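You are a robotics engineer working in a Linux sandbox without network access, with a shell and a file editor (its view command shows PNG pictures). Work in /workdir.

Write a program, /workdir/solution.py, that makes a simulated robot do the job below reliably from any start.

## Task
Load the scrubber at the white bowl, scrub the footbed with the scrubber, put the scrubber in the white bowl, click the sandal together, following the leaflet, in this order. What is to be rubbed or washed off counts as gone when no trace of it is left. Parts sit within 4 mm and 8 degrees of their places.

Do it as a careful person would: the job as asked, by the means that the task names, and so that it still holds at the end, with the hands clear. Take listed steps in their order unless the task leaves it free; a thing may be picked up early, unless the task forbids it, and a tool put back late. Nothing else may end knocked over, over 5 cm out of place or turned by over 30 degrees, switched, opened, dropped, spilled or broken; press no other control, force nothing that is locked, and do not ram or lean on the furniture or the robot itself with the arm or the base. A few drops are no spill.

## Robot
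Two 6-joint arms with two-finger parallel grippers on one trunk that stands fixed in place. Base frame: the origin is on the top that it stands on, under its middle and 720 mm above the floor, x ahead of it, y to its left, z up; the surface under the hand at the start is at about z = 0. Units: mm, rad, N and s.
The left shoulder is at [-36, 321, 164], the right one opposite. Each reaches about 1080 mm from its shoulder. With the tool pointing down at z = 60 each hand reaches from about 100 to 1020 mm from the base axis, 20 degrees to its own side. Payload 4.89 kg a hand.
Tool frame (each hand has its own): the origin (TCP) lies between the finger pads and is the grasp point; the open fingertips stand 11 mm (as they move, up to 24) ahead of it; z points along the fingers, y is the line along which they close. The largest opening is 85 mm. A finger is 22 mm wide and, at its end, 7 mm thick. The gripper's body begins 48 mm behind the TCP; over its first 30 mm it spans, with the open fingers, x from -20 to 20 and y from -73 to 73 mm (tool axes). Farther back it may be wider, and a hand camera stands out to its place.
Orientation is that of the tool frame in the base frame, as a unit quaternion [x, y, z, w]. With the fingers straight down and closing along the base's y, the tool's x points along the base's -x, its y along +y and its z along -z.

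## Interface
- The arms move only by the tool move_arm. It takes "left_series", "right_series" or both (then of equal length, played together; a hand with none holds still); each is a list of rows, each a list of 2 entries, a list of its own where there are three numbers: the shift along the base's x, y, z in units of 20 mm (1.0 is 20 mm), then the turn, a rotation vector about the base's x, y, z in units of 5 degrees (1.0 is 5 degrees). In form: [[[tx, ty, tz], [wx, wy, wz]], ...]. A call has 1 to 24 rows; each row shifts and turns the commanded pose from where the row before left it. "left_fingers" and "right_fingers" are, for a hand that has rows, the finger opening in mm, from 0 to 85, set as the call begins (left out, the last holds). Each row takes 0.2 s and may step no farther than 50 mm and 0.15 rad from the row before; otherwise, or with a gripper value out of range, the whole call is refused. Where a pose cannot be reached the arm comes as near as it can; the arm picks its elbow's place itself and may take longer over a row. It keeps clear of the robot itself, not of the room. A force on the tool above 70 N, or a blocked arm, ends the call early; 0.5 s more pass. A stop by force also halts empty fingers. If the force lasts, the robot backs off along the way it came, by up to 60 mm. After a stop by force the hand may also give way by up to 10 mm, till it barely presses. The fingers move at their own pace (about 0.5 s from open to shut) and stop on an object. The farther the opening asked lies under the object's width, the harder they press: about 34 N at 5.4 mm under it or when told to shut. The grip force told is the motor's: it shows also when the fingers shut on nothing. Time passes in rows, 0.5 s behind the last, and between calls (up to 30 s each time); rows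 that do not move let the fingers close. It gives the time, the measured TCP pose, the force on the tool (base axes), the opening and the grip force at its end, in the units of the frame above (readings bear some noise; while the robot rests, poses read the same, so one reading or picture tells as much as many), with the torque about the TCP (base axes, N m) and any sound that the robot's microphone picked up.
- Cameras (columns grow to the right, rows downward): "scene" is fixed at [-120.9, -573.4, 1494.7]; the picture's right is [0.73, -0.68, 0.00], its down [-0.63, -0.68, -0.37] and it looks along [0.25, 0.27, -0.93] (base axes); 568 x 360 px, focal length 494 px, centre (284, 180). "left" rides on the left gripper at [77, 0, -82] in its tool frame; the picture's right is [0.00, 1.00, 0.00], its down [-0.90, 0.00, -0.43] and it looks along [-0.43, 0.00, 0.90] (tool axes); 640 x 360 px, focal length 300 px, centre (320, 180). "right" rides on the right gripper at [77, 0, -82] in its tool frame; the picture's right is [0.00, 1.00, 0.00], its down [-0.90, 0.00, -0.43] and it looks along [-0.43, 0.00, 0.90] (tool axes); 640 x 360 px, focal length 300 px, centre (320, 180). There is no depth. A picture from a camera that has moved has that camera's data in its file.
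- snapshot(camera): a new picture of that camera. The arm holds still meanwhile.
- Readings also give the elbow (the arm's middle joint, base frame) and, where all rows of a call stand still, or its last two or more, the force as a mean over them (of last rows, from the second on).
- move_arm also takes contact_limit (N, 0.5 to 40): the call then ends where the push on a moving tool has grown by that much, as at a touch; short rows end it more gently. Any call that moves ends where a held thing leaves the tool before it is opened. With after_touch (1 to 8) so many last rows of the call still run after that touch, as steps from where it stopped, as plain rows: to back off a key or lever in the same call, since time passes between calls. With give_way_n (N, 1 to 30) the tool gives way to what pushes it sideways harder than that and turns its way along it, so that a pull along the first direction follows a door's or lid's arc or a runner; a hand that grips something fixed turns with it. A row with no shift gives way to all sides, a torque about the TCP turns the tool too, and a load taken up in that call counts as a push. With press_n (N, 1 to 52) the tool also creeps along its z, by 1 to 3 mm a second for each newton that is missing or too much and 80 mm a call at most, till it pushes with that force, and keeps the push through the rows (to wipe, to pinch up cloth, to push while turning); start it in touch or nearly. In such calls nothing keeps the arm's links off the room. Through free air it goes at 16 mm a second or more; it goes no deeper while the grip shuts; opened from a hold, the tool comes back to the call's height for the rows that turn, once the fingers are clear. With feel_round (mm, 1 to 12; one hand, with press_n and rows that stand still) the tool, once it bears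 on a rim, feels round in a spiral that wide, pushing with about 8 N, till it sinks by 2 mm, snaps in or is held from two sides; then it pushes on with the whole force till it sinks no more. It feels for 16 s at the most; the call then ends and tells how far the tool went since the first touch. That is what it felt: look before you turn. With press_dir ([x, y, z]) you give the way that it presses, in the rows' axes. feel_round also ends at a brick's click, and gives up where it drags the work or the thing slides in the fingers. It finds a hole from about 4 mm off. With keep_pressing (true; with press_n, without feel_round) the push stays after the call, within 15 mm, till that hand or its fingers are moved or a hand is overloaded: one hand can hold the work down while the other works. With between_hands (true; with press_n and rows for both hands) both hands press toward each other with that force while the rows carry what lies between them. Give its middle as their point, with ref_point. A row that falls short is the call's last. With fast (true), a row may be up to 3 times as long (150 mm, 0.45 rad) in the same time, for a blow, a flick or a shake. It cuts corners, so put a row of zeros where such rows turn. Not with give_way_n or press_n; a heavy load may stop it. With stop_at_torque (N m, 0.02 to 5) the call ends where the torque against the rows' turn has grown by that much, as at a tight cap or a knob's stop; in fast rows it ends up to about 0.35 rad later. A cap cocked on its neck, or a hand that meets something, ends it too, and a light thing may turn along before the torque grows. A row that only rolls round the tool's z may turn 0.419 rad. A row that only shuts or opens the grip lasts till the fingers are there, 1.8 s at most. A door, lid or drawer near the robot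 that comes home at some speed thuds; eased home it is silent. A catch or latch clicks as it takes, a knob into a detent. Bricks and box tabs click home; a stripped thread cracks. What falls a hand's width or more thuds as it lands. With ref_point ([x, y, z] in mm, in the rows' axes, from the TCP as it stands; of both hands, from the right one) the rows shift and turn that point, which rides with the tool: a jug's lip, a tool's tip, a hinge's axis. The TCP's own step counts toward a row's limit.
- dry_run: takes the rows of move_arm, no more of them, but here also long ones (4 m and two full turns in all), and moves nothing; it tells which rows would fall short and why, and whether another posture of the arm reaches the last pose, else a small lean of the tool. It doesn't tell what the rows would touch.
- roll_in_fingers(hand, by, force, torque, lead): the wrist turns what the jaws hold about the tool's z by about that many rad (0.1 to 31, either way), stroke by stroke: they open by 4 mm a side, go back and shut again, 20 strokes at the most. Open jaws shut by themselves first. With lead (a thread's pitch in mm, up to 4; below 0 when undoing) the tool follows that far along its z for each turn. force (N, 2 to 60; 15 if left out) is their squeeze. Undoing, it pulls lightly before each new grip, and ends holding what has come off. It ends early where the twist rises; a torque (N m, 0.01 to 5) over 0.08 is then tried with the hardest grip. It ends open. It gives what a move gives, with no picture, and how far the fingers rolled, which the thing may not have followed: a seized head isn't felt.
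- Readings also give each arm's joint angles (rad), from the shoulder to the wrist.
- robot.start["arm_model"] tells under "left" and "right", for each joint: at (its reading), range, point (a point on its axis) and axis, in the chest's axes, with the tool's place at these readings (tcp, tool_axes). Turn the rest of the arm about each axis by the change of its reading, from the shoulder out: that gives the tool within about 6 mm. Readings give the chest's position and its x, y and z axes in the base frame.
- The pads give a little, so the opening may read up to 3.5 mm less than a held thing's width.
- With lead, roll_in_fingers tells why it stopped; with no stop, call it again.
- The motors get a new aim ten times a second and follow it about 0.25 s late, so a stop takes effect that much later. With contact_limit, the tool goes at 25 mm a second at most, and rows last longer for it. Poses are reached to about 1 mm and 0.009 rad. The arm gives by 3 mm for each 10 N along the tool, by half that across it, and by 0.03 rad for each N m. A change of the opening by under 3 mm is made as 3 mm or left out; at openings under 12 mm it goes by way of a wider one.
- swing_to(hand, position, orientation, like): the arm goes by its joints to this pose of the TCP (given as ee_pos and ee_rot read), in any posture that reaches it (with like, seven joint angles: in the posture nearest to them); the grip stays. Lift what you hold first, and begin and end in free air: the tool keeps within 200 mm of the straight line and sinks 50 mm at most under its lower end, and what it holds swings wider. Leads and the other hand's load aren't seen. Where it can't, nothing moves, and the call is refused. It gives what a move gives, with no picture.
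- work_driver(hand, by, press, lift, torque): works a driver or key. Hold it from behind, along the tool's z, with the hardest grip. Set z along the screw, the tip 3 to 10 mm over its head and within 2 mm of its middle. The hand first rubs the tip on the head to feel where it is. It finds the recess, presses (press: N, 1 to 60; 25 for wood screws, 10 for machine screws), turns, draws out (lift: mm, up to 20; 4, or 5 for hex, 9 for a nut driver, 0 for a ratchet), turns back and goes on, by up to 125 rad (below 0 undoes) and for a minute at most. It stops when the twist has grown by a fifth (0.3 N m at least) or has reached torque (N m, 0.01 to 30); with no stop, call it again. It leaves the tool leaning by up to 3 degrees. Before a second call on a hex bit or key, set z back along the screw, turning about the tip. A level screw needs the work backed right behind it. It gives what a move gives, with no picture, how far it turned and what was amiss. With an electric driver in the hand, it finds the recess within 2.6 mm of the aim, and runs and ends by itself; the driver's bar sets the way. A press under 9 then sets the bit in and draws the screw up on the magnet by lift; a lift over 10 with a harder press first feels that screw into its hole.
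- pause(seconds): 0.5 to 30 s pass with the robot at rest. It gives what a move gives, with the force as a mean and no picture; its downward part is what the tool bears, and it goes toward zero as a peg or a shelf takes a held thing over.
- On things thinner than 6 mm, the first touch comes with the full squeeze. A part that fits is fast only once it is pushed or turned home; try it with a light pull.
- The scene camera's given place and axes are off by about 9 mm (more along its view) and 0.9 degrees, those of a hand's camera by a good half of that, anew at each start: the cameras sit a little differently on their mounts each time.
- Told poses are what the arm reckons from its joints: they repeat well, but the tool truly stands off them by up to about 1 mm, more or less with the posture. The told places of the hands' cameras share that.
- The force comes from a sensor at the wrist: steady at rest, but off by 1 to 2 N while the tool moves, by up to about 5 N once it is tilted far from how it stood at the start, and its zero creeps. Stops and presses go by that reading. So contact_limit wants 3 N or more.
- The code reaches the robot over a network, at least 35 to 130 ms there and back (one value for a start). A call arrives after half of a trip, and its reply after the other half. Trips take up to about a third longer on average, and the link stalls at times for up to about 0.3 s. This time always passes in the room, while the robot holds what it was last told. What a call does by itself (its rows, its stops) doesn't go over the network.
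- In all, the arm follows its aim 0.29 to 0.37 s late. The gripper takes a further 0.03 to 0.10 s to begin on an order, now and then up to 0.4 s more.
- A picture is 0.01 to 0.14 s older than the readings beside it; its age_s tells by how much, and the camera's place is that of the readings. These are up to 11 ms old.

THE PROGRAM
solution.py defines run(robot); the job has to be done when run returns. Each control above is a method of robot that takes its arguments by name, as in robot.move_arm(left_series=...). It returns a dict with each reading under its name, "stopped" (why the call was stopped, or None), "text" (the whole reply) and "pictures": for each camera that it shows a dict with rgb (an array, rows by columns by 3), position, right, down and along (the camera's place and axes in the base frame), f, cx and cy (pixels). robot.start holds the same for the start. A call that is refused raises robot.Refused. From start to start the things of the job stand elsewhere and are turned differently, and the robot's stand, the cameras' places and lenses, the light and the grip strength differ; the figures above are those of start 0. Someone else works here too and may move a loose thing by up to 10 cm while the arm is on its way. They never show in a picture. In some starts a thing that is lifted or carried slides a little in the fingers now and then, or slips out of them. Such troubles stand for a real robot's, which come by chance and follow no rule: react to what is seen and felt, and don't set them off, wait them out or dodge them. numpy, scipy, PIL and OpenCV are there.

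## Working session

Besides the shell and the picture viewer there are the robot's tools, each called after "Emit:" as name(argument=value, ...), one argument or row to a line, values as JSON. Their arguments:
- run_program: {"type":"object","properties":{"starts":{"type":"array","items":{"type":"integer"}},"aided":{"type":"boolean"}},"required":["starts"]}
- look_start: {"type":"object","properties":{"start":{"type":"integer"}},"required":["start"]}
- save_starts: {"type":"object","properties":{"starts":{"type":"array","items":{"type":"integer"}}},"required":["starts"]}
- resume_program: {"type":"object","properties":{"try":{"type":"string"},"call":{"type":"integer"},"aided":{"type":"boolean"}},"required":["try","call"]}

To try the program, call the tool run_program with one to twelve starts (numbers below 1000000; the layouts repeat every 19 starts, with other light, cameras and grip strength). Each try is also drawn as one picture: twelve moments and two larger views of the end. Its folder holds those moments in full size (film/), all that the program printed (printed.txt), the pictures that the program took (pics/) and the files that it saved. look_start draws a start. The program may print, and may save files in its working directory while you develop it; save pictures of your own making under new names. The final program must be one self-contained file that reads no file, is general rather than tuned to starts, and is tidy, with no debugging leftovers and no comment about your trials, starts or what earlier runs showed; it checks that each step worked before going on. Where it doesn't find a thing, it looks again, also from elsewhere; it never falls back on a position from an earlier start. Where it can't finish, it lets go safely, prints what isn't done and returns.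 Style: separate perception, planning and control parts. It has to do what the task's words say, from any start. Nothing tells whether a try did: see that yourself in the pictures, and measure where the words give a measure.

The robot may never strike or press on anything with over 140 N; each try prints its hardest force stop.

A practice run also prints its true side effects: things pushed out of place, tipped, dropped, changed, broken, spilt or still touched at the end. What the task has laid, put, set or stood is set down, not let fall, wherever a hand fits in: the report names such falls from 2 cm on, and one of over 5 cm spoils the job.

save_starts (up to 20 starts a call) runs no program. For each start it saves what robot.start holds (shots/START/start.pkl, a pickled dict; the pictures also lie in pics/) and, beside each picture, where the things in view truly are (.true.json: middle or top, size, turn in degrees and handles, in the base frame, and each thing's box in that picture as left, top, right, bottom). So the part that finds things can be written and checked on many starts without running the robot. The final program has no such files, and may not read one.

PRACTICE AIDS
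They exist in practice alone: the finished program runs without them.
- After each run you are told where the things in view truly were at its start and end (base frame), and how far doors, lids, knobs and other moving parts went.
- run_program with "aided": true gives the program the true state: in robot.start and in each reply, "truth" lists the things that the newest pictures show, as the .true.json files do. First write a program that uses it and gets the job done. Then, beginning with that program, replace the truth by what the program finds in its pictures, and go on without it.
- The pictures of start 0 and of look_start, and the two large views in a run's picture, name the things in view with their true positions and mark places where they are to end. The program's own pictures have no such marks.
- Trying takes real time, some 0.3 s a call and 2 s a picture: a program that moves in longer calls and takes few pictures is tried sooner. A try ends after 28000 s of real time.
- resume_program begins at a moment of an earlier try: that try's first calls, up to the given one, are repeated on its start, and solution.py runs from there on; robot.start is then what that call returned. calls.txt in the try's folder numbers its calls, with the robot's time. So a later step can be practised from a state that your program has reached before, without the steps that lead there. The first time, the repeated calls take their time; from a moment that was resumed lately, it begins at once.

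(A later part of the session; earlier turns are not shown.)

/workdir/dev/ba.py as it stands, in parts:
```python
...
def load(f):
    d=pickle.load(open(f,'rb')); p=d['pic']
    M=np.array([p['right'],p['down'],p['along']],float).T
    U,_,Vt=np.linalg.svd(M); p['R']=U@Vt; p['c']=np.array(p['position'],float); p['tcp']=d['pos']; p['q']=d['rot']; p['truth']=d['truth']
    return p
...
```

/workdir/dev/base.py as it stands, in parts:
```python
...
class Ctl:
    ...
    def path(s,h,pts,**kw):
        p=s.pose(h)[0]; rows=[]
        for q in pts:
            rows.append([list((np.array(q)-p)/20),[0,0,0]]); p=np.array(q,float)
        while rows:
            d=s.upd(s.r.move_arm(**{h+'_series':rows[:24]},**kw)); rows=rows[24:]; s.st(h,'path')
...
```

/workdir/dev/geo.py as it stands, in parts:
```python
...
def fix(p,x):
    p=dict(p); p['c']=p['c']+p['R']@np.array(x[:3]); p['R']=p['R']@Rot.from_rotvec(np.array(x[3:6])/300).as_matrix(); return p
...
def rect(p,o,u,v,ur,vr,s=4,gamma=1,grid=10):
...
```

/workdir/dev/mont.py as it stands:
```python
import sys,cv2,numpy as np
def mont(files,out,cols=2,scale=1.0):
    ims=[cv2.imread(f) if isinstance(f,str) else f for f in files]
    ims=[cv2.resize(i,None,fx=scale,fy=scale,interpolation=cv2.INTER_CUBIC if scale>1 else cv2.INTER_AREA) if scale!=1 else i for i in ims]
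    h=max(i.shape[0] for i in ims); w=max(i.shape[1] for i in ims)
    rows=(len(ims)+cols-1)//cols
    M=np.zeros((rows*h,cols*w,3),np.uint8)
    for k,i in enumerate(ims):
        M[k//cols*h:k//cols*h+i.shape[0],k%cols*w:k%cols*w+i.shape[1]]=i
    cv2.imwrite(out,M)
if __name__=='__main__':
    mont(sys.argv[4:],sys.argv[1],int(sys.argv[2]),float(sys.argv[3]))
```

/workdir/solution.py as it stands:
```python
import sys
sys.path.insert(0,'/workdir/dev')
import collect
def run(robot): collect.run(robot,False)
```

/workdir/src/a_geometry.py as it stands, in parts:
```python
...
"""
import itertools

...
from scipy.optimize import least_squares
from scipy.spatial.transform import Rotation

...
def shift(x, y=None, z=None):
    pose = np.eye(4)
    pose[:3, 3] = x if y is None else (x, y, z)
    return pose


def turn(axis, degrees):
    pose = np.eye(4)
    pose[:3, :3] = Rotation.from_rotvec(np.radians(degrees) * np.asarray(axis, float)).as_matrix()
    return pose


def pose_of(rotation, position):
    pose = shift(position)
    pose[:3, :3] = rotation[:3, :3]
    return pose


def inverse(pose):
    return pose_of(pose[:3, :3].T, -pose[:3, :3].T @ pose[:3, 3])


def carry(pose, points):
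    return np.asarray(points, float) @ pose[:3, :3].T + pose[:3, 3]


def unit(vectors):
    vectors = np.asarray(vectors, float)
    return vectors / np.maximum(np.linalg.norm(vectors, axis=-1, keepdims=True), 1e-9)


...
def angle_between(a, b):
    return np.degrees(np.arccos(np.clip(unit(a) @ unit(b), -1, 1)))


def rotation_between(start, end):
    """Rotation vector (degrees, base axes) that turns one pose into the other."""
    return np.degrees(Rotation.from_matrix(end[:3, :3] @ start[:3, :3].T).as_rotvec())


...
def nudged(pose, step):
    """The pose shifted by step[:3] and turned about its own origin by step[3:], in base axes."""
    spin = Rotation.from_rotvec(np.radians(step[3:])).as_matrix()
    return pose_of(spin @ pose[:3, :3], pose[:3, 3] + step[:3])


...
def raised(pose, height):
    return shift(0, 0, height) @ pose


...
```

```bash
cd /workdir; cat > dev/t5.py <<'E'
import pickle,sys,cv2,glob
sys.path.insert(0,'dev'); sys.path.insert(0,'src')
from a_geometry import *
from mont import mont
import geo
CAL=pickle.load(open('dev/cal.pkl','rb'))
def mk(v):
    p=dict(v['pic']); M=np.array([p['right'],p['down'],p['along']],float).T
    U,_,Vt=np.linalg.svd(M); p['R']=U@Vt; p['c']=np.array(p['position'],float); return p
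def get(s): 
    V=pickle.load(open(glob.glob(f'runs/01[12]_start{s}/views.pkl')[0],'rb')); return V,V[-1]['truth']
V,tr=get(7); t=tr['wide strap']; print(t)
v=[v for v in V if v['tag']=='wide strap'][1]; p=geo.fix(mk(v),CAL[7,'right'])
R=turn(Z,t['yaw'])[:3,:3]
a=geo.rect(p,np.r_[t['centre'][:2],50]+34*R[:,0],R[:,1],-R[:,0],(-60,60),(-10,80),s=6,gamma=.5)
V,tr=get(0); t=tr['footbed']; R=turn(Z,t['yaw'])[:3,:3]
p=geo.fix(mk(V[0]),CAL[0,'right'])
b=geo.rect(p,np.r_[t['centre'][:2],24],R[:,0],R[:,1],(-135,135),(-65,65),s=4,gamma=.8)
t=tr['black sandal sole']; R=turn(Z,t['yaw'])[:3,:3]
p=geo.fix(mk(V[6]),CAL[0,'right'])
c=geo.rect(p,np.r_[t['centre'][:2],22]+R@[-.4,1.2,0],R[:,0],R[:,1],(-135,135),(-65,65),s=4,gamma=.45)
M=np.zeros((1040,1800,3),np.uint8); M[:520,:1080]=b; M[520:,:1080]=c; M[:540,1080:]=a
V,tr=get(0); t=tr['scrubber']; p=geo.fix(mk(V[9]),CAL[0,'left']); d=unit(np.r_[(p['c']-t['centre'])[:2],0])
M[540:,1080:1380]=geo.rect(p,np.r_[t['centre'][:2],0],np.cross(Z,d),Z,(-30,30),(-10,90),s=5,gamma=.7)
cv2.imwrite('v/a.png',M)
E
python dev/t5.py
```

```text
{'name': 'wide strap', 'centre': [350.0, -270.0, 29.0], 'size': [42.0, 96.0, 68.0], 'yaw': 78.0, 'tilt': 90, 'foot_top_z': [8.0, 50.0]}
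```

View /workdir/v/a.png

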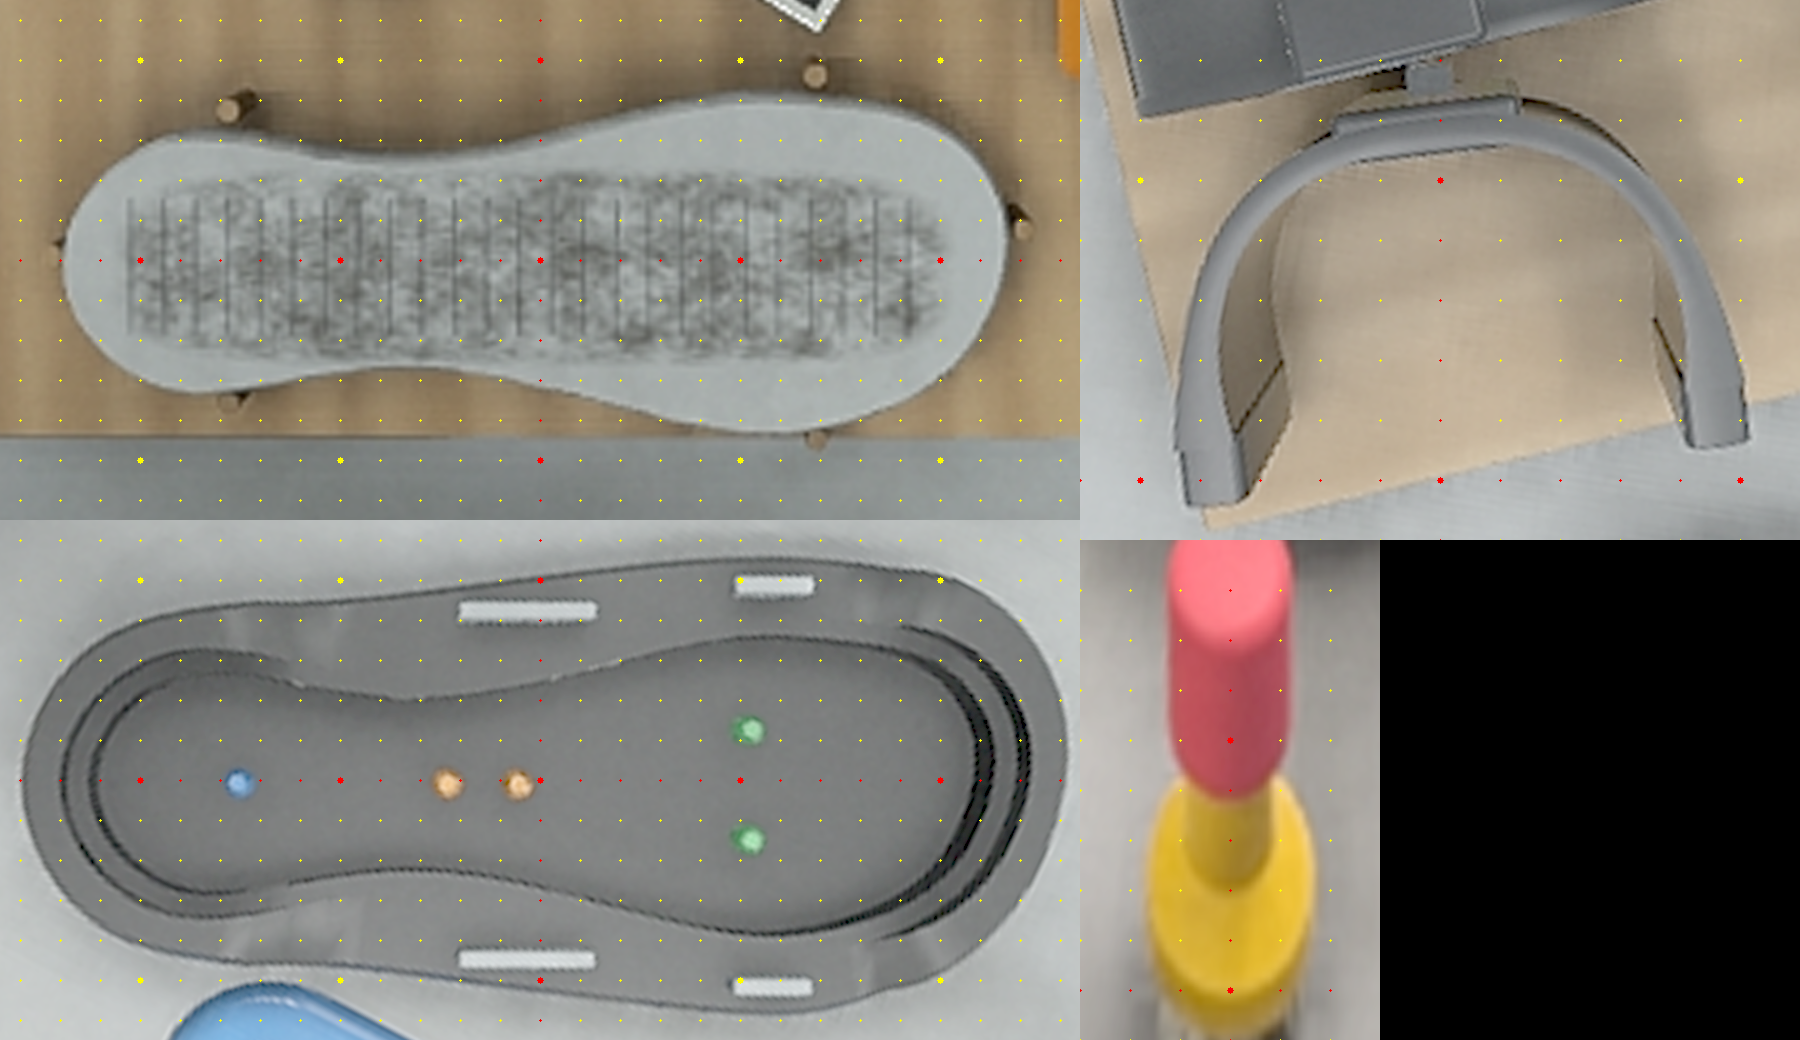

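```bash
cd /workdir; cat > src/b_models.py <<'E'


# ======================================================================================
# Models of the things and of the hand
# ======================================================================================
# A model is a union of convex pieces, each given by its corner points. A thing's origin is
# the middle of its underside; on the sandal, x points to the toe.

TABLE_TOP, BOARD_TOP = 0.0, 8.0


def box(xs, ys, zs):
    return np.array(list(itertools.product(xs, ys, zs)), float)


def rounded(half_x, half_y, radius, steps=5):
    """Outline of a rectangle with round corners."""
    points = []
    for quarter, (sx, sy) in enumerate(((1, 1), (-1, 1), (-1, -1), (1, -1))):
        angles = np.radians(90 * quarter + np.linspace(0, 90, steps))
        points.append(np.c_[sx * (half_x - radius) + radius * np.cos(angles),
                            sy * (half_y - radius) + radius * np.sin(angles)])
    return np.vstack(points)


def circle(radius, x=0.0, y=0.0, steps=24):
    angles = np.arange(steps) * 2 * np.pi / steps
    return np.c_[x + radius * np.cos(angles), y + radius * np.sin(angles)]


def stack(*levels):
    """The piece that joins flat outlines, each given with its height."""
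    return np.vstack([np.c_[outline, np.full(len(outline), z)] for outline, z in levels])


def prism(outline, bottom, top):
    return stack((outline, bottom), (outline, top))


def plate(half_x, half_y, radius, height, bevel, steps=5):
    full = rounded(half_x, half_y, radius, steps)
    face = rounded(half_x - bevel, half_y - bevel, radius - bevel, steps)
    return stack((face, 0), (full, bevel), (full, height - bevel), (face, height))


def slab(knots, profile, cuts):
    """A smooth outline, drawn in by (height, inset) steps and cut at some x into pieces."""
    knots = np.vstack([knots, knots[:1]])
    along = np.r_[0, np.cumsum(np.linalg.norm(np.diff(knots, axis=0), axis=1))]
    curve = CubicSpline(along, knots, bc_type="periodic")
    at = np.linspace(0, along[-1], 140, endpoint=False)
    outline, inward = curve(at), unit(curve(at, 1)) @ [[0, 1], [-1, 0]]
    spans = [(outline[:, 0] > a - 2.5) & (outline[:, 0] < b + 2.5) for a, b in zip(cuts, cuts[1:])]
    return [stack(*[((outline + inset * inward)[span], z) for z, inset in profile]) for span in spans]


def arch(knots, width, foot, block):
    """A strap: a band through (y, z, thickness) knots, with two feet and a block on top."""
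    band = CubicSpline(np.arange(len(knots)), knots)
    sections = []
    for at in np.linspace(0, len(knots) - 1, 9):
        y, z, thickness = band(at)
        slope = unit(band(at, 1)[:2])
        rim = rounded(width / 2, thickness / 2, 2.0, 3)
        sections.append(np.c_[rim[:, 0], y + slope[1] * rim[:, 1], z - slope[0] * rim[:, 1]])
    half = [np.vstack(pair) for pair in zip(sections, sections[1:])]
    half.append(box((-width / 2, width / 2), foot[:2], (0, foot[2])))
    top = box((-width / 2, width / 2), (-block[0], block[0]), block[1:])
    return half + [piece * (1, -1, 1) for piece in half] + [top]


class Shape:
    """Pieces that show in a picture by one look; a flat mark is seen only from its front."""

    def __init__(self, look, pieces, weight=1.0, front=None):
        self.look, self.pieces, self.weight, self.front = look, pieces, weight, front
        self.corners = np.vstack(pieces)
        self.splits = np.cumsum([len(piece) for piece in pieces])[:-1]


class Thing:
    """A body with marks, the turns that leave it alike, and the ways in which it can rest."""

    def __init__(self, name, body, marks=(), alike=(), rests=(), round_=False):
        self.name, self.body, self.marks, self.round = name, body, list(marks), round_
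        corners = np.vstack([shape.corners for shape in (body, *marks)])
        self.middle = (corners.min(axis=0) + corners.max(axis=0)) / 2
        self.radius = np.linalg.norm(corners - self.middle, axis=1).max()
        about = shift(self.middle)
        self.alike = [np.eye(4)] + [about @ spin @ inverse(about) for spin in alike]
        self.rests = []
        for spin in (np.eye(4), *rests):
            rest = spin @ inverse(about)
            self.rests.append(raised(rest, -carry(rest, corners)[:, 2].min()))
        self.skin = skin_of([piece for shape in (body, *marks) for piece in shape.pieces])


def skin_of(pieces, spacing=3.0):
    """Points spread over the faces of the pieces."""
    points = []
    for piece in pieces:
        for a, b, c in piece[ConvexHull(piece, qhull_options="QJ").simplices]:
            count = int(max(np.linalg.norm([b - a, c - a, c - b], axis=1)) / spacing) + 1
            u, v = np.mgrid[0:count + 1, 0:count + 1].reshape(2, -1, 1) / count
            points.append((a + u * (b - a) + v * (c - a))[(u + v)[:, 0] < 1.001])
    points = np.vstack(points)
    return points[np.unique(np.round(points / spacing), axis=0, return_index=True)[1]]


HALF_TURN, FLIP, ON_SIDE, ON_END = turn(Z, 180), turn(X, 180), turn(Y, 90), turn(X, 90)
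PAD_HEIGHT = 12.0


def make_pad(look, half_x, half_y, radius, holes):
    is_round = radius == half_x
    body = Shape(look, [plate(half_x, half_y, radius, PAD_HEIGHT, 1.0, 9 if is_round else 5)])
    marks = [Shape("hole", [stack((circle(3.9, *hole), z)) for hole in holes], front=front)
             for z, front in ((PAD_HEIGHT, Z), (0, -Z))]
    return Thing(look + " pad", body, marks, (HALF_TURN, FLIP, FLIP @ HALF_TURN),
                 (ON_SIDE, ON_END), is_round)


def make_strap(name, width, knots, foot, block, marks=()):
    thing = Thing(name, Shape("dark", arch(np.array(knots), width, foot, block)), marks,
                  (HALF_TURN,), (ON_SIDE, FLIP))
    thing.width, thing.top, thing.foot_y = width, block[2], (foot[0] + foot[1]) / 2
    return thing


GREEN_PAD = make_pad("green", 17, 27, 6.5, [(0, -14), (0, 14)])
ORANGE_PAD = make_pad("orange", 19, 15, 6.5, [(-9, 0), (9, 0)])
BLUE_PAD = make_pad("blue", 19, 19, 19, [(0, 0)])

NARROW_KNOTS = [(49.2, 10, 10.5), (48.2, 20, 6.8), (42.5, 31, 5.5), (31, 40.5, 5.5), (14, 45, 5.5)]
WIDE_KNOTS = [(42.6, 10, 10.5), (42.2, 24.8, 6.6), (37.8, 38.5, 5.5), (28.6, 50, 5.5), (14, 56.4, 5.5)]
STUD = Shape("pale", [box((-4, 4), (-4, 4), (60.5, 68))], 3.0)
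NARROW_STRAP = make_strap("narrow strap", 28, NARROW_KNOTS, (44, 54.4, 10), (15, 41, 49))
WIDE_STRAP = make_strap("wide strap", 42, WIDE_KNOTS, (37.4, 47.8, 10), (15, 52.5, 60.5), [STUD])

BUCKLE = Thing(
    "buckle", Shape("pale", [plate(16, 15, 1.0, 10, 0.6, 2)]),
    [Shape("hole", [box((-11.5, 11.5), (y - 3.85, y + 3.85), (10,)) for y in (-6.3, 6.3)], 2.0, Z)],
    (HALF_TURN,), (FLIP, ON_SIDE, ON_END))

FOOTBED_KNOTS = [(-118, 0.5), (-109, -22.5), (-85, -33), (-64, -30.5), (-34, -26.5), (1, -31), (28.5, -38),
                 (58.5, -42.5), (91, -34), (112, -15.5), (117.7, 6.5), (109.7, 25.5), (91, 38.2), (58.5, 42.5),
                 (28.5, 39), (1, 31.5), (-34, 27), (-64, 30.3), (-88, 33), (-109, 21.5)]
FOOTBED = Thing("footbed", Shape("pale", slab(FOOTBED_KNOTS, ((0, 1.5), (2, 0), (8, 0), (11, 2.5)),
                                              (-120, -72, -55, -40, -25, -10, 8, 28, 120))))
FOOTBED_TOP = 11.0

SOLE_KNOTS = [(-128, 0), (-119, -25.5), (-99, -40), (-75, -44.5), (-35, -47.5), (15, -53.5), (57.5, -57.5),
              (94, -48), (120, -24.5), (129, 7.5), (118, 37.5), (94, 52), (57.5, 56.5), (15, 53), (-35, 47.3),
              (-75, 44.5), (-99, 40), (-119, 26.5)]
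SOLE_FLOOR, SOLE_LEDGE, SOLE_TOP = 10.0, 22.0, 30.0


def pegs(look, *places):
    return Shape(look, [stack((circle(3.5, *at), SOLE_FLOOR), (circle(3.5, *at), 18.5), (circle(2.3, *at), 20))
                        for at in places])


def tabs(x, y, half_length):
    return Shape("pale", [box((x - half_length, x + half_length), (side * y - 2.1, side * y + 2.1),
                              (SOLE_LEDGE, SOLE_TOP)) for side in (-1, 1)])


GREEN_PEGS, ORANGE_PEGS = pegs("green", (54, -14), (54, 14)), pegs("orange", (-23, 0), (-5, 0))
BLUE_PEGS, NARROW_TABS, WIDE_TABS = pegs("blue", (-76, 0)), tabs(56, 49.2, 9.5), tabs(-4, 42.6, 16.5)
SOLE = Thing(
    "sole",
    Shape("dark", slab(SOLE_KNOTS, ((0, 2), (4, 0), (SOLE_LEDGE, 0)), (-130, -70, -35, 5, 130))
          + slab(SOLE_KNOTS, ((SOLE_LEDGE, 0), (SOLE_TOP, 1)), (-130, -75, 90, 130))[::2], 0.1),
    [GREEN_PEGS, ORANGE_PEGS, BLUE_PEGS, NARROW_TABS, WIDE_TABS])

SCRUBBER = Thing(
    "scrubber", Shape("red", [stack((circle(10), 52), (circle(12.3), 55), (circle(12.3), 82), (circle(10), 85))]),
    [Shape("yellow", [prism(circle(17), 14, 30), prism(circle(8.5), 30, 53)]),
     Shape("dark", [prism(circle(14), 0, 14)], 0.0)], rests=(ON_SIDE,), round_=True)

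BOWL_FLOOR, BOWL_TOP, BOWL_RADIUS = 5.0, 59.0, 55.0
BOWL = Thing("white bowl", Shape("white", [stack((circle(34, steps=40), 0), (circle(BOWL_RADIUS, steps=40), BOWL_TOP))]),
             round_=True)

# Each part's seat in the frame of the sole, and the marks of the sole that it then covers.
SEATS = {
    GREEN_PAD: (shift(54, 0, SOLE_FLOOR), GREEN_PEGS),
    ORANGE_PAD: (shift(-14, 0, SOLE_FLOOR), ORANGE_PEGS),
    BLUE_PAD: (shift(-76, 0, SOLE_FLOOR), BLUE_PEGS),
    FOOTBED: (shift(0, 0, SOLE_LEDGE), None),
    NARROW_STRAP: (shift(56, 0, SOLE_LEDGE), NARROW_TABS),
    WIDE_STRAP: (shift(-4, 0, SOLE_LEDGE), WIDE_TABS),
    BUCKLE: (shift(-4, 0, SOLE_LEDGE + WIDE_STRAP.top), None),
}

MOUNT = shift(77, 0, -82) @ turn(Y, -25.45) @ turn(Z, 90)
FULL_OPENING = 85.0


def fingertip(opening):
    """How far the fingertips stand ahead of the grasp point."""
    return np.interp(opening, (0, 25, 40, 60, 72, 85), (24.1, 23.8, 22.4, 19.0, 15.8, 11.0))


def hand_boxes(opening):
    """The hand as (low corner, high corner) boxes in the tool frame; the first two are the pads."""
    inner, tip = opening / 2, fingertip(opening)
    finger = [((-11, inner, tip - 38), (11, inner + 7, tip)),
              ((-9, inner + 7, tip - 40), (9, inner + 13.5, tip - 7)),
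              ((-14, inner, tip - 46), (14, inner + 22, tip - 36)),
              ((-20, inner - 8, tip - 62), (20, inner + 36, tip - 44))]
    boxes = []
    for low, high in finger:
        boxes += [(low, high), ((low[0], -high[1], low[2]), (high[0], -low[1], high[2]))]
    reach = min(76.0, inner + 62)
    boxes += [((-20, -reach, -100), (20, reach, tip - 62)), ((-18, -30, -100), (18, 30, -49)),
              ((-40, -40, -290), (40, 40, -98)), ((-56, -19, -124), (-30, 19, -83)),
              ((38, -22, -128), (99, 22, -82))]
    return np.array(boxes, float)


def finger_pads(opening):
    """The two pads as the hand's own camera sees them."""
    face = np.vstack([rounded(11, 11, 4.0)[:10] + (0, -0.4), [(-11, -26.5), (11, -26.5)]])
    pad = prism(face, opening / 2, opening / 2 + 6.6)[:, (0, 2, 1)]
    return Shape("shade", [pad, pad * (1, -1, 1)])
E
sed -i 's/from scipy.spatial.transform import Rotation/from scipy.spatial import ConvexHull\nfrom scipy.spatial.transform import Rotation/' src/a_geometry.py
cat > src/c_perception.py <<'E'


# ======================================================================================
# Perception
# ======================================================================================


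def ramp(values, zero, one):
    return np.clip((values - zero) / (one - zero), 0, 1)


def sample(image, pixels):
    """The image at an array of (column, row) places with two leading axes."""
    pixels = pixels.astype(np.float32)
    return cv2.remap(image, pixels[..., 0], pixels[..., 1], cv2.INTER_LINEAR, borderMode=cv2.BORDER_REPLICATE)


class Camera:
    """What is learnt about a hand's camera: how it sits on its mount and how it shows grey."""

    def __init__(self):
        self.correction, self.grey = np.eye(4), np.full(3, 125.0)


class View:
    """One picture of a hand's camera, with the place that it was taken from."""

    def __init__(self, camera, picture, opening):
        axes = Rotation.from_matrix(np.array([picture[key] for key in ("right", "down", "along")]).T)
        self.camera, self.opening, self.rgb = camera, opening, picture["rgb"]
        self.told = pose_of(axes.as_matrix(), picture["position"])
        self.tool = self.told @ inverse(MOUNT)
        self.focal, self.centre = picture["f"], np.array([picture["cx"], picture["cy"]]) - 0.5
        self.held = None
        self.cache = {}

    @property
    def pose(self):
        return self.told @ self.camera.correction

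    def from_tool(self):
        """The same picture, with the tool frame as its world."""
        view = copy.copy(self)
        view.told, view.tool, view.held = MOUNT, np.eye(4), None
        return view

    def project(self, points):
        local = carry(inverse(self.pose), points)
        return self.focal * local[..., :2] / np.maximum(local[..., 2:], 5.0) + self.centre

    def rays(self, pixels):
        flat = (pixels - self.centre) / self.focal
        return unit(np.concatenate([flat, np.ones_like(flat[..., :1])], -1) @ self.pose[:3, :3].T)

    def cover(self, pieces, pose, margin=0):
        """The mask of the pixels that the pieces fill."""
        mask = np.zeros(self.rgb.shape[:2], np.uint8)
        for piece in pieces:
            corners = np.clip(self.project(carry(pose, piece)), -2000, 2000)
            cv2.fillConvexPoly(mask, cv2.convexHull(np.round(corners * 8).astype(np.int32)), 1, shift=3)
        return cv2.dilate(mask, np.ones((2 * margin + 1,) * 2, np.uint8))

    def clear(self, hiding=()):
        """The mask of the pixels that neither the hand, its load nor the given things hide."""
        if "hand" not in self.cache:
            boxes = hand_boxes(self.opening)[:8]
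            self.cache["hand"] = self.cover([box(*ends.T) for ends in boxes], self.tool, 2)
        hidden = self.cache["hand"].copy()
        for thing, pose in hiding:
            hidden |= self.cover(thing.body.pieces, pose, 2)
        if self.held:
            hidden |= self.cover(self.held[0].body.pieces, self.tool @ self.held[1], 5)
        hidden[:2] = hidden[-2:] = hidden[:, :2] = hidden[:, -2:] = 1
        return 1 - hidden

    @property
    def colour(self):
        """The picture in units of the table's grey."""
        return cv2.GaussianBlur(self.rgb / self.camera.grey, (0, 0), 0.6).astype(np.float32)

    def look(self, name):
        """How much each pixel looks like the named material, from 0 to 1."""
        if name not in self.cache:
            self.cache[name] = material(self.colour, name).astype(np.float32)
        return self.cache[name]


def material(colour, name):
    red, green, blue = cv2.split(colour)
    light = (red + green + blue) / 3
    warm = (red - blue) / (3 * light + 0.16)
    leafy = (green - (red + blue) / 2) / (3 * light + 0.16)
    plain = ramp(np.hypot(warm, leafy), 0.13, 0.04)
    return {
        "dark": lambda: np.maximum(plain * ramp(light, 0.9, 0.4), ramp(light, 0.42, 0.25)),
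        "shade": lambda: ramp(light, 1.6, 0.4),
        "hole": lambda: ramp(light / cv2.dilate(light + 0.05, np.ones((9, 9))), 0.95, 0.5),
        "pale": lambda: plain * (ramp(light, 0.3, 0.6) + ramp(light, 0.6, 1.2)) / 2,
        "white": lambda: ramp(np.hypot(warm, leafy), 0.16, 0.08) * ramp(light, 0.7, 1.6),
        "green": lambda: ramp(leafy, 0.04, 0.17) * ramp(warm, 0.2, 0.1),
        "blue": lambda: ramp(warm, -0.06, -0.24),
        "orange": lambda: ramp(warm, 0.2, 0.36) * ramp(np.abs(leafy + 0.01), 0.11, 0.06),
        "red": lambda: ramp(leafy, -0.06, -0.14),
        "yellow": lambda: ramp(warm, 0.2, 0.33) * ramp(leafy, 0.02, 0.07),
    }[name]()


def outline(view, shape, pose, clear, spacing=3.0):
    """Points on the shape's visible outline: their places in space and picture, and their normals."""
    corners = carry(pose, shape.corners)
    nothing = np.zeros((0, 3)), np.zeros((0, 2)), np.zeros((0, 2))
    if shape.front is not None and unit(view.pose[:3, 3] - corners[0]) @ pose[:3, :3] @ shape.front < 0.25:
        return nothing
    flat = np.clip(view.project(corners), -2000, 2000).astype(np.float32)
    filled = np.zeros(clear.shape, np.uint8)
    starts, ends = [], []
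    for first, piece in zip(np.r_[0, shape.splits], np.split(flat, shape.splits)):
        hull = cv2.convexHull(piece, returnPoints=False)[:, 0] + first
        cv2.fillConvexPoly(filled, np.round(flat[hull] * 8).astype(np.int32), 1, shift=3)
        starts.append(hull)
        ends.append(np.roll(hull, -1))
    starts, ends = np.concatenate(starts), np.concatenate(ends)
    sides = (flat[ends] - flat[starts]).astype(float)
    lengths = np.linalg.norm(sides, axis=1) + 1e-9
    passed = np.cumsum(lengths)
    at = np.arange(spacing / 2, passed[-1], spacing)
    side = np.searchsorted(passed, at)
    rest = ((passed[side] - at) / lengths[side])[:, None]
    points = corners[starts[side]] * rest + corners[ends[side]] * (1 - rest)
    pixels, normals = view.project(points), unit(sides[side]) @ [[0, -1], [1, 0]]
    keep = (pick(filled, pixels + 1.6 * normals) == 0) & (pick(clear, pixels) == 1)
    return points[keep], pixels[keep], normals[keep]


def pick(image, pixels):
    """The image at the nearest whole pixels; the border stands for all that lies outside."""
    whole = (pixels + 0.5).astype(int)
    return image[np.clip(whole[..., 1], 0, image.shape[0] - 1), np.clip(whole[..., 0], 0, image.shape[1] - 1)]


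def find_edges(view, look, pixels, normals, reach):
    """For each point, the way along its normal to the material's edge, and how plain that edge is."""
    if "colour" not in view.cache:
        view.cache["colour"] = view.colour
    steps = np.arange(-reach - 2, reach + 2.01, 0.5)
    lines = pixels[:, None] + steps[:, None] * normals[:, None]
    aside = (normals @ [[0, 1], [-1, 0]])[:, None]
    colour = sum(sample(view.cache["colour"], lines + k * aside) for k in (-1, 0, 1)) / 3
    likeness = sample(view.look(look), lines)
    change = colour[:, 2:] - colour[:, :-2]
    slope = np.linalg.norm(change - 0.5 * change.mean(axis=2, keepdims=True), axis=2)
    before, middle, after = slope[:, 2:-4], slope[:, 3:-3], slope[:, 4:-2]
    contrast = np.clip(likeness[:, :-8] - likeness[:, 8:], 0, 1)
    sharp = np.clip(likeness[:, 3:-5] - likeness[:, 5:-3], 0, 1)
    score = (middle >= np.maximum(before, after)) * np.sqrt(middle * contrast * sharp)
    best = (score * np.exp(-0.7 * (steps[4:-4] / reach) ** 2)).argmax(axis=1)
    chosen = np.arange(len(best)), best
    bend = np.minimum(before[chosen] - 2 * middle[chosen] + after[chosen], -1e-6)
    offsets = steps[4:-4][best] + 0.25 * np.clip((before[chosen] - after[chosen]) / bend, -1, 1)
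    return offsets, ramp(contrast[chosen], 0.08, 0.3) * ramp(middle[chosen], 0.008, 0.03) * (score[chosen] > 0)


Fit = collections.namedtuple("Fit", "pose support seen")
LOOSE, FLAT = (20, 20, 10, 20, 20, 20), (20, 20, 2, 0.02, 0.02, 20)


def refine(shapes, sights, start, leeway=LOOSE, reaches=(6, 4, 3, 2, 2, 2)):
    """Moves a pose till the shapes' outlines lie on the edges in the (view, clear mask) sights.

    The leeway says how far the pose may be from the start, in shifts and turns along the world's
    axes. The support of the result is the share of the outline that has an edge under it.
    """
    pose, stiffness = start, 1 / np.array(leeway, float) ** 2
    centre = shapes[0].corners.mean(axis=0)
    start_pivot = start @ shift(centre)
    support = seen = 0
    for reach in reaches:
        pivot = pose @ shift(centre)
        rows, misses, weights, tally = [], [], [], collections.defaultdict(list)
        for (view, clear), shape in itertools.product(sights, shapes):
            points, pixels, normals = outline(view, shape, pose, clear)
            if shape.weight == 0 or len(points) == 0:
                continue
            offsets, plainness = find_edges(view, shape.look, pixels, normals, reach)
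            depth = carry(inverse(view.pose), points)[:, 2:]
            pull = np.c_[normals * view.focal, -(normals * (pixels - view.centre)).sum(axis=1)] / depth
            pull = pull @ view.pose[:3, :3].T
            rows.append(np.c_[pull, np.radians(np.cross(points - pivot[:3, 3], pull))])
            misses.append(offsets)
            weights.append(plainness * shape.weight)
            tally[shape].append(plainness * ramp(np.abs(offsets), 1.8, 0.8))
        if not rows:
            return Fit(pose, 0.0, 0)
        rows, misses, weights = np.vstack(rows), np.concatenate(misses), np.concatenate(weights)
        drift = np.r_[pivot[:3, 3] - start_pivot[:3, 3], rotation_between(start_pivot, pivot)]
        step = np.zeros(6)
        for _ in range(4):
            trust = weights / (1 + ((misses - rows @ step) / (0.3 * reach)) ** 2)
            step = np.linalg.solve(rows.T * trust @ rows + np.diag(stiffness),
                                   rows.T * trust @ misses - stiffness * drift)
        pose = nudged(pivot, step) @ shift(-centre)
        hits = [np.concatenate(parts) for parts in tally.values()]
        support = np.average([part.mean() for part in hits], weights=[len(part) ** 0.5 for part in hits])
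        seen = sum(len(part) for part in hits)
    return Fit(pose, support, seen)


def sweep(shapes, sights, pose, offsets):
    """A coarse score of the pose for each of many level shifts."""
    total, count = np.zeros(len(offsets)), np.full(len(offsets), 15.0)
    for (view, clear), shape in itertools.product(sights, shapes):
        points, pixels, normals = outline(view, shape, pose, np.ones_like(clear), 7.0)
        if shape.weight == 0 or len(points) == 0:
            continue
        middle = points.mean(axis=0)
        moved = pixels + (view.project(middle + offsets) - view.project(middle))[:, None]
        likeness, visible = view.look(shape.look), pick(clear, moved)
        contrast = pick(likeness, moved - 2.5 * normals) - pick(likeness, moved + 3.0 * normals)
        total += (contrast * visible).sum(axis=1)
        count += visible.sum(axis=1)
    return total / count


def grid(xs, ys, z=0.0):
    return np.stack([*np.meshgrid(xs, ys, indexing="ij"), np.full((len(xs), len(ys)), z)], -1)


def likely_places(look, sights, area, height, size, count):
    """Places in the area ((x from, to), (y from, to)) where a blob of the material stands out."""
    cell = 4.0
    cells = grid(*[np.arange(low - 40, high + 40, cell) for low, high in area], height)
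    total, seen = np.zeros(cells.shape[:2]), np.zeros(cells.shape[:2])
    for view, clear in sights:
        pixels = view.project(cells)
        visible = pick(clear, pixels)
        total += pick(view.look(look), pixels) * visible
        seen += visible
    share, spread = total / (seen + 0.5), 0.4 * size / cell
    blobs = cv2.GaussianBlur(share, (0, 0), spread) - cv2.GaussianBlur(share, (0, 0), 2.2 * spread)
    peaks = (blobs == cv2.dilate(blobs, np.ones((7, 7)))) & (blobs > 0.015)
    peaks[:10] = peaks[-10:] = peaks[:, :10] = peaks[:, -10:] = False
    return cells[peaks][np.argsort(-blobs[peaks])[:count]] * (1, 1, 0)


def search(thing, shapes, sights, places, rests, floors, span):
    """The best fit of the thing near any of the places, in any of the rests on any of the floors."""
    steps = np.arange(-span, span + 0.1, 3.0)
    offsets = grid(steps, steps).reshape(-1, 3)
    guesses = []
    for place in places:
        near = sorted(sights, key=lambda sight: -pick(sight[1], sight[0].project(place + 20 * offsets[::7] / 10)).mean())
        for number, rest in enumerate(rests):
            whole = 360 if number or len(thing.alike) == 1 else 180
            yaws = [0] if thing.round and number == 0 else np.arange(0, whole, min(15, 500 // thing.radius))
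            scored = []
            for yaw, floor in itertools.product(yaws, floors):
                pose = shift(place + floor * Z) @ turn(Z, yaw) @ rest
                scores = sweep(shapes, near[:4], pose, offsets)
                scored.append((scores.max(), shift(offsets[scores.argmax()]) @ pose, near[:6]))
            guesses += sorted(scored, key=lambda guess: -guess[0])[:3]
    guesses.sort(key=lambda guess: -guess[0])
    fits = [refine(shapes, near, pose, reaches=(8, 6, 4, 4, 3, 2, 2)) for _, pose, near in guesses[:6]]
    return max(fits, key=lambda fit: fit.support * fit.seen / (fit.seen + 20), default=Fit(np.eye(4), 0.0, 0))


# --- Calibration of a hand's camera ---------------------------------------------------


def table_grey(views):
    """The colour in which the pictures show what is grey."""
    pixels = np.vstack([view.rgb[:210:4, ::4].reshape(-1, 3) for view in views]).astype(float)
    pixels = pixels[(pixels.min(axis=1) > 50) & (pixels.max(axis=1) < 235)]
    tint = np.ones(3)
    for tolerance in (0.3, 0.15, 0.08):
        balanced = pixels / tint
        grey = pixels[np.ptp(balanced, axis=1) < tolerance * balanced.max(axis=1)]
        tint = np.median(grey / grey.mean(axis=1, keepdims=True), axis=0)
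    return tint * np.median(grey.mean(axis=1))


def common_points(views):
    """Rows of (view, other view, column, row, other column, other row) that show the same spot."""
    sift, features, rows = cv2.SIFT_create(contrastThreshold=0.02), [], []
    for view in views:
        keys, looks = sift.detectAndCompute(cv2.cvtColor(view.rgb, cv2.COLOR_RGB2GRAY), view.clear())
        features.append((np.array([key.pt for key in keys]) - 0.25, looks))
    for i, j in itertools.combinations(range(len(views)), 2):
        if min(len(features[i][0]), len(features[j][0])) > 2:
            rows += [(i, j, *features[i][0][best.queryIdx], *features[j][0][best.trainIdx])
                     for best, second in cv2.BFMatcher().knnMatch(features[i][1], features[j][1], k=2)
                     if best.distance < 0.72 * second.distance]
    rows = np.array(rows).reshape(-1, 6)
    return rows[np.linalg.norm(rows[:, 2:4] - rows[:, 4:], axis=1) > 5]


def sight_lines(views, pairs):
    """Origins and directions of the two sight lines of each pair."""
    poses, lines = np.array([view.pose for view in views]), []
    for which, pixels in ((pairs[:, 0], pairs[:, 2:4]), (pairs[:, 1], pairs[:, 4:])):
        flat = np.c_[(pixels - views[0].centre) / views[0].focal, np.ones(len(pairs))]
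        own = poses[which.astype(int)]
        lines += [own[:, :3, 3], unit(np.einsum("nij,nj->ni", own[:, :3, :3], flat))]
    return lines


def skew(views, pairs):
    """By how many pixels the sight lines of each pair miss each other."""
    start, ray, other_start, other_ray = sight_lines(views, pairs)
    base = other_start - start
    scale = np.hypot(*[np.linalg.norm(np.cross(line, base), axis=1) for line in (ray, other_ray)])
    return views[0].focal * (np.cross(ray, other_ray) * base).sum(axis=1) / (scale + 1e-6)


def calibrate(camera, views):
    """Fits the camera's seat on its mount to views with open fingers; returns the spots that it saw.

    Spots seen from several places give its turn; the hand's own fingers then give its place.
    """
    camera.grey = table_grey(views)
    pairs = common_points(views)
    pairs = pairs[np.abs(skew(views, pairs)) < 20]
    pads = finger_pads(FULL_OPENING)
    fingers = []

    def misses(step):
        camera.correction = nudged(np.eye(4), step)
        on_fingers = [((view.project(points) - edges) * normals).sum(axis=1) * trust
                      for view, points, edges, normals, trust in fingers]
        return np.concatenate([skew(views, pairs), *on_fingers, step * (0.02, 0.02, 0.02, 0.1, 0.1, 0.1)])

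    step = np.zeros(6)
    for reach in (0, 0, 6, 3, 2):
        fingers = []
        for view in views if reach else ():
            own = view.from_tool()
            points, pixels, normals = outline(own, pads, np.eye(4), np.ones(view.rgb.shape[:2], np.uint8))
            free = (points[:, 2] > 6) | ((points[:, 0] < 0) & (points[:, 2] > -22))
            points, pixels, normals = points[free], pixels[free], normals[free]
            offsets, plainness = find_edges(own, pads.look, pixels, normals, reach)
            fingers.append((own, points, pixels + offsets[:, None] * normals, normals, 0.5 * plainness))
        step = least_squares(misses, step, loss="cauchy", f_scale=0.5 if step.any() else 2.0).x
    misses(step)
    for view in views:
        view.cache.clear()
    return meeting_points(views, pairs[np.abs(skew(views, pairs)) < 0.5])


def meeting_points(views, pairs):
    start, ray, other_start, other_ray = sight_lines(views, pairs)
    across = np.cross(ray, other_ray)
    spread = (across ** 2).sum(axis=1)
    distance = (np.cross(other_start - start, other_ray) * across).sum(axis=1) / (spread + 1e-9)
    return (start + distance[:, None] * ray)[(spread > 0.01) & (distance > 80)]
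E
sed -i 's/^import itertools/import collections\nimport copy\nimport itertools/' src/a_geometry.py
cat > build.sh <<'E'
#!/bin/bash
cd /workdir; cat src/[a-z]_*.py > dev/lib.py
[ "$1" = final ] && cp dev/lib.py solution.py
exit 0
E
chmod +x build.sh; ./build.sh
cat > dev/data.py <<'E'
import pickle,sys,glob,time,os
sys.path.insert(0,'/workdir/dev')
from lib import *
from mont import mont
def load(s,recal=False):
    V=pickle.load(open(sorted(glob.glob(f'/workdir/runs/01[1-4]_start{s}/views.pkl'))[-1],'rb'))
    cams={h:Camera() for h in('left','right')}; W=[]
    for v in V:
        if v['tag']=='gripper': continue
        w=View(cams[v['hand']],v['pic'],v['opening']); w.tag=v['tag']; w.hand=v['hand']; W.append(w)
    f=f'/workdir/dev/cal_{s}.pkl'
    if recal or not os.path.exists(f):
        pts={h:calibrate(cams[h],[w for w in W if w.hand==h and w.tag=='survey']) for h in cams}
        pickle.dump({h:(cams[h].correction,cams[h].grey,pts[h]) for h in cams},open(f,'wb'))
    C=pickle.load(open(f,'rb'))
    for h in cams: cams[h].correction,cams[h].grey,cams[h].pts=C[h]
    return W,V[-1]['truth'],cams
def draw(view,shapes,pose,clear=None,s=3,pad=12,reach=3,size=None):
    clear=view.clear() if clear is None else clear
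    px=view.project(carry(pose,shapes[0].corners)); lo=np.maximum(px.min(0)-pad,0).astype(int); hi=np.minimum(px.max(0)+pad,[640,360]).astype(int)
    if (hi-lo).min()<5: return np.zeros((10,10,3),np.uint8)
    if size: s=min(size[0]/(hi-lo)[0],size[1]/(hi-lo)[1])
    im=cv2.resize((255*(view.rgb[lo[1]:hi[1],lo[0]:hi[0],::-1]/255)**.7).astype(np.uint8),None,fx=s,fy=s,interpolation=cv2.INTER_CUBIC)
    for sh in shapes:
        P,p,n=outline(view,sh,pose,clear)
        if not len(p): continue
        o,w=find_edges(view,sh.look,p,n,reach)
        for a,b,c,d in zip(p,n,o,w):
            q=lambda z:tuple(int(k) for k in ((z-lo+.5)*s-.5).round())
            if d>.3: cv2.line(im,q(a),q(a+b*c),(0,255,0),1)
            cv2.circle(im,q(a),1,(0,0,255) if d>.3 else (255,0,255),-1)
    return im
TN={GREEN_PAD:'green ball pad',ORANGE_PAD:'orange arch pad',BLUE_PAD:'blue heel pad',NARROW_STRAP:'narrow strap',WIDE_STRAP:'wide strap',BUCKLE:'silver buckle',FOOTBED:'footbed',SOLE:'black sandal sole',SCRUBBER:'scrubber',BOWL:'white bowl'}
E
cat > dev/t6.py <<'E'
from data import *
for s in range(10):
    t=time.time(); W,tr,cams=load(s,True)
    for h,c in cams.items():
        fb=tr['footbed']; d=(c.pts-fb['centre'])@turn(Z,fb['yaw'])[:3,:3]
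        on=(abs(d[:,0])<100)&(abs(d[:,1])<22)&(abs(d[:,2]-5)<5)
        print(s,h,c.correction[:3,3].round(1),(rotation_between(np.eye(4),c.correction)*5.236).round(1),len(c.pts),np.median(c.pts[on,2]).round(2),round(time.time()-t,1))
E
cd dev; python t6.py
```

```text
0 left [-0.4  3.4 -3.9] [ 0.9 -0.4 -1.6] 822 27.75 1.6
0 right [-7.3  0.2  4.8] [ 0.8 -1.6  0.1] 1228 28.53 1.6
1 left [ 1.3 -2.2 10.5] [ 0.8 -0.8  0.3] 395 28.34 1.4
1 right [-3.2  0.6 -0.1] [-0.9 -1.2 -1.9] 1149 28.78 1.4
2 left [-5.  -9.  17.9] [ 2.3 -2.5  1.2] 546 27.3 1.4
2 right [1.1 3.  1.5] [ 0.3 -1.7  0.3] 1417 28.68 1.4
3 left [-0.1  6.2 -1.5] [-2.6  0.9  1.2] 795 27.08 1.5
3 right [-0.3  1.3  0. ] [-2.   1.2 -2.5] 1671 28.7 1.5
4 left [ 2.9 -1.8 -3.1] [ 0.2 -0.4  1.2] 435 27.93 1.3
4 right [-0.6  0.8 -1.1] [-1.4 -0.3  0.9] 1210 28.79 1.3
5 left [-2.4  1.3 -5.5] [-2.2  2.9 -1.6] 679 26.35 1.3
5 right [ 2.4 -0.8  0.6] [-0.7 -0.1  0.1] 871 28.55 1.3
6 left [-2.   5.9  2.1] [-0.6 -1.3 -1.8] 472 28.86 1.4
6 right [3.9 3.2 0.4] [ 0.7 -0.8 -2.4] 1716 28.51 1.4
7 left [-0.5 -2.6 -1.4] [ 0.4 -0.5 -1.8] 604 27.94 1.3
7 right [ 5.4  4.3 -6.6] [1.3 1.1 3.5] 737 28.38 1.3
8 left [-0.6  1.6  2. ] [-1.1  1.2 -1.6] 393 27.29 1.3
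8 right [  4.1   1.5 -12. ] [-1.1 -0.7  1.8] 1335 28.9 1.3
9 left [5.  1.5 4.2] [-1.  -1.7 -1.4] 411 28.16 1.3
9 right [-5.3  0.7  0.3] [ 2.1 -0.3  1.1] 1777 28.48 1.3
```

```bash
cd /workdir/dev; cat > t7.py <<'E'
from data import *
AREA=((170,510),(-640,380))
def shapes_of(t): return [t.body]+t.marks
def find(thing,views,known={}):
    sights=[(v,v.clear()) for v in views]
    seed={BUCKLE:('dark',16,16,8),SOLE:('dark',15,90,3),FOOTBED:('pale',25,70,5),SCRUBBER:('red',70,25,3),BOWL:('white',40,80,3),NARROW_STRAP:('dark',35,45,7),WIDE_STRAP:('dark',35,45,7)}.get(thing,(thing.body.look,16,35,3))
    pl=likely_places(seed[0],sights,AREA,*seed[1:])
    rests=thing.rests[:2] if 'strap' in thing.name else thing.rests[:1]
    floors=[16] if thing is FOOTBED else [0] if thing in(SOLE,BOWL,SCRUBBER) else [7]
    return search(thing,shapes_of(thing),sights,pl,rests,floors,min(45,max(9,thing.radius*.5)))
if __name__=='__main__':
  R={}
  for s in map(int,sys.argv[1:]):
    W,tr,cams=load(s); out=[]
    for th in TN:
        t0=time.time(); h='left' if th in(SCRUBBER,BOWL) else 'right'
        f=find(th,[w for w in W if w.hand==h and w.tag=='survey']); t=tr[TN[th]]
        c=carry(f.pose,th.middle); R[s,th.name]=f.pose
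        out.append(f"{th.name[:6]} {f.support:.2f} {(c-t['centre']).round(0).astype(int).tolist()} t{angle_between(f.pose[:3,2],Z):.0f}/{t['tilt']} {time.time()-t0:.0f}s")
    print(s,' | '.join(out),flush=True)
    pickle.dump({k[1]:v for k,v in R.items() if k[0]==s},open(f'poses_{s}.pkl','wb'))
E
(python t7.py 0 1 2 3 4 > /tmp/a.txt &  python t7.py 5 6 7 8 9 > /tmp/b.txt; wait); cat /tmp/a.txt /tmp/b.txt
```

```text
0 green  1.00 [0, 0, 1] t2/0 1s | orange 0.97 [0, 1, 1] t25/27 0s | blue p 0.95 [0, 0, 0] t4/0 0s | narrow 0.83 [0, 1, 0] t2/0 4s | wide s 0.56 [0, 1, 1] t99/98 5s | buckle 0.65 [0, 0, 0] t3/0 0s | footbe 0.77 [-1, 1, 0] t5/0 6s | sole 0.75 [0, 0, 0] t1/0 11s | scrubb 0.68 [0, 0, 0] t1/0 0s | white  0.63 [-1, -1, -3] t5/0 0s
1 green  0.98 [0, 0, 0] t3/0 0s | orange 0.98 [0, -1, 1] t3/0 0s | blue p 0.99 [0, 0, 1] t22/24 0s | narrow 0.81 [0, 0, 1] t1/0 4s | wide s 0.56 [0, 0, 1] t91/90 6s | buckle 0.68 [-1, 0, 0] t4/0 0s | footbe 0.83 [-1, 0, 0] t3/0 7s | sole 0.27 [-3, 106, -5] t6/0 12s | scrubb 0.66 [0, 0, 0] t1/0 0s | white  0.66 [1, -2, -3] t3/0 0s
2 green  0.94 [1, 0, 1] t2/0 0s | orange 0.97 [0, 0, 1] t24/26 0s | blue p 0.95 [1, 0, 1] t4/0 0s | narrow 0.80 [1, 0, 1] t2/0 4s | wide s 0.52 [0, 1, 2] t90/90 5s | buckle 0.72 [0, 0, 0] t6/0 1s | footbe 0.79 [0, 0, 1] t4/0 7s | sole 0.67 [0, 0, 0] t0/0 13s | scrubb 0.69 [1, 0, 0] t1/0 0s | white  0.60 [1, -1, -3] t3/0 0s
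3 green  0.97 [0, 0, 1] t1/0 0s | orange 0.99 [0, 1, 1] t26/28 0s | blue p 0.94 [1, 0, 1] t3/0 0s | narrow 0.86 [1, 0, 0] t2/0 4s | wide s 0.73 [0, 1, 0] t1/0 5s | buckle 0.70 [0, 0, 0] t3/0 1s | footbe 0.74 [-1, 1, 0] t5/0 7s | sole 0.72 [1, 0, 0] t0/0 13s | scrubb 0.68 [0, 0, -1] t0/0 0s | white  0.72 [0, 0, -3] t3/0 0s
4 green  0.99 [0, 0, 1] t2/0 0s | orange 0.91 [0, 0, 1] t2/0 0s | blue p 0.95 [1, 1, 1] t3/0 0s | narrow 0.85 [0, 1, 0] t2/0 4s | wide s 0.75 [1, 1, 1] t0/0 5s | buckle 0.70 [0, 0, 0] t3/0 1s | footbe 0.72 [0, 0, 1] t4/0 7s | sole 0.25 [-3, -17, 0] t10/0 12s | scrubb 0.71 [1, 0, -1] t0/0 0s | white  0.67 [4, -1, -5] t1/0 0s
5 green  0.94 [0, 0, 1] t3/0 1s | orange 0.92 [0, 0, 1] t1/0 0s | blue p 0.99 [0, 0, 0] t19/22 0s | narrow 0.84 [1, 1, 0] t2/0 4s | wide s 0.70 [1, 1, 1] t1/0 5s | buckle 0.66 [0, 0, 0] t7/0 0s | footbe 0.81 [0, 0, 0] t3/0 7s | sole 0.67 [1, 0, 1] t0/0 12s | scrubb 0.67 [1, 0, -1] t1/0 0s | white  0.62 [1, 0, -2] t2/0 0s
6 green  0.97 [-1, 0, 0] t3/0 0s | orange 0.96 [-1, 0, 1] t3/0 0s | blue p 0.98 [-1, 0, 1] t16/18 0s | narrow 0.85 [0, 0, 0] t2/0 4s | wide s 0.48 [0, 0, 1] t83/84 5s | buckle 0.71 [-1, 0, 0] t5/0 0s | footbe 0.76 [-2, 1, 0] t5/0 6s | sole 0.24 [1, -106, -3] t3/0 11s | scrubb 0.73 [-1, 0, 0] t1/0 0s | white  0.64 [-1, -1, -3] t3/0 0s
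7 green  0.96 [-1, 0, 0] t2/0 0s | orange 0.85 [-1, 0, 1] t1/0 0s | blue p 0.93 [-1, 1, 0] t3/0 0s | narrow 0.77 [-1, 1, 0] t2/0 7s | wide s 0.40 [-50, 277, 1] t13/90 9s | buckle 0.62 [-1, 0, 0] t3/0 0s | footbe 0.82 [-2, 0, 0] t3/0 6s | sole 0.71 [-1, 0, -1] t0/0 12s | scrubb 0.66 [0, 0, -1] t0/0 0s | white  0.67 [1, -1, -2] t2/0 0s
8 green  0.96 [-1, 1, 1] t3/0 0s | orange 0.97 [-1, 1, 1] t2/0 0s | blue p 0.94 [-1, 0, 1] t3/0 0s | narrow 0.88 [0, 1, 1] t2/0 4s | wide s 0.74 [-1, 1, 1] t1/0 5s | buckle 0.76 [-1, 1, 0] t4/0 0s | footbe 0.68 [-1, 0, 0] t6/0 7s | sole 0.66 [0, 0, 0] t0/0 12s | scrubb 0.73 [0, 0, -1] t0/0 0s | white  0.68 [3, 0, -6] t0/0 0s
9 green  0.99 [0, 0, 1] t1/0 1s | orange 0.92 [0, 0, 1] t2/0 0s | blue p 0.97 [0, 0, 0] t14/16 0s | narrow 0.85 [1, 0, 0] t2/0 4s | wide s 0.74 [0, 0, 1] t1/0 5s | buckle 0.71 [0, 0, 0] t3/0 0s | footbe 0.72 [-1, 0, 0] t6/0 7s | sole 0.64 [1, 0, 0] t0/0 13s | scrubb 0.72 [1, -1, 0] t1/0 0s | white  0.74 [1, -1, -3] t5/0 0s
```

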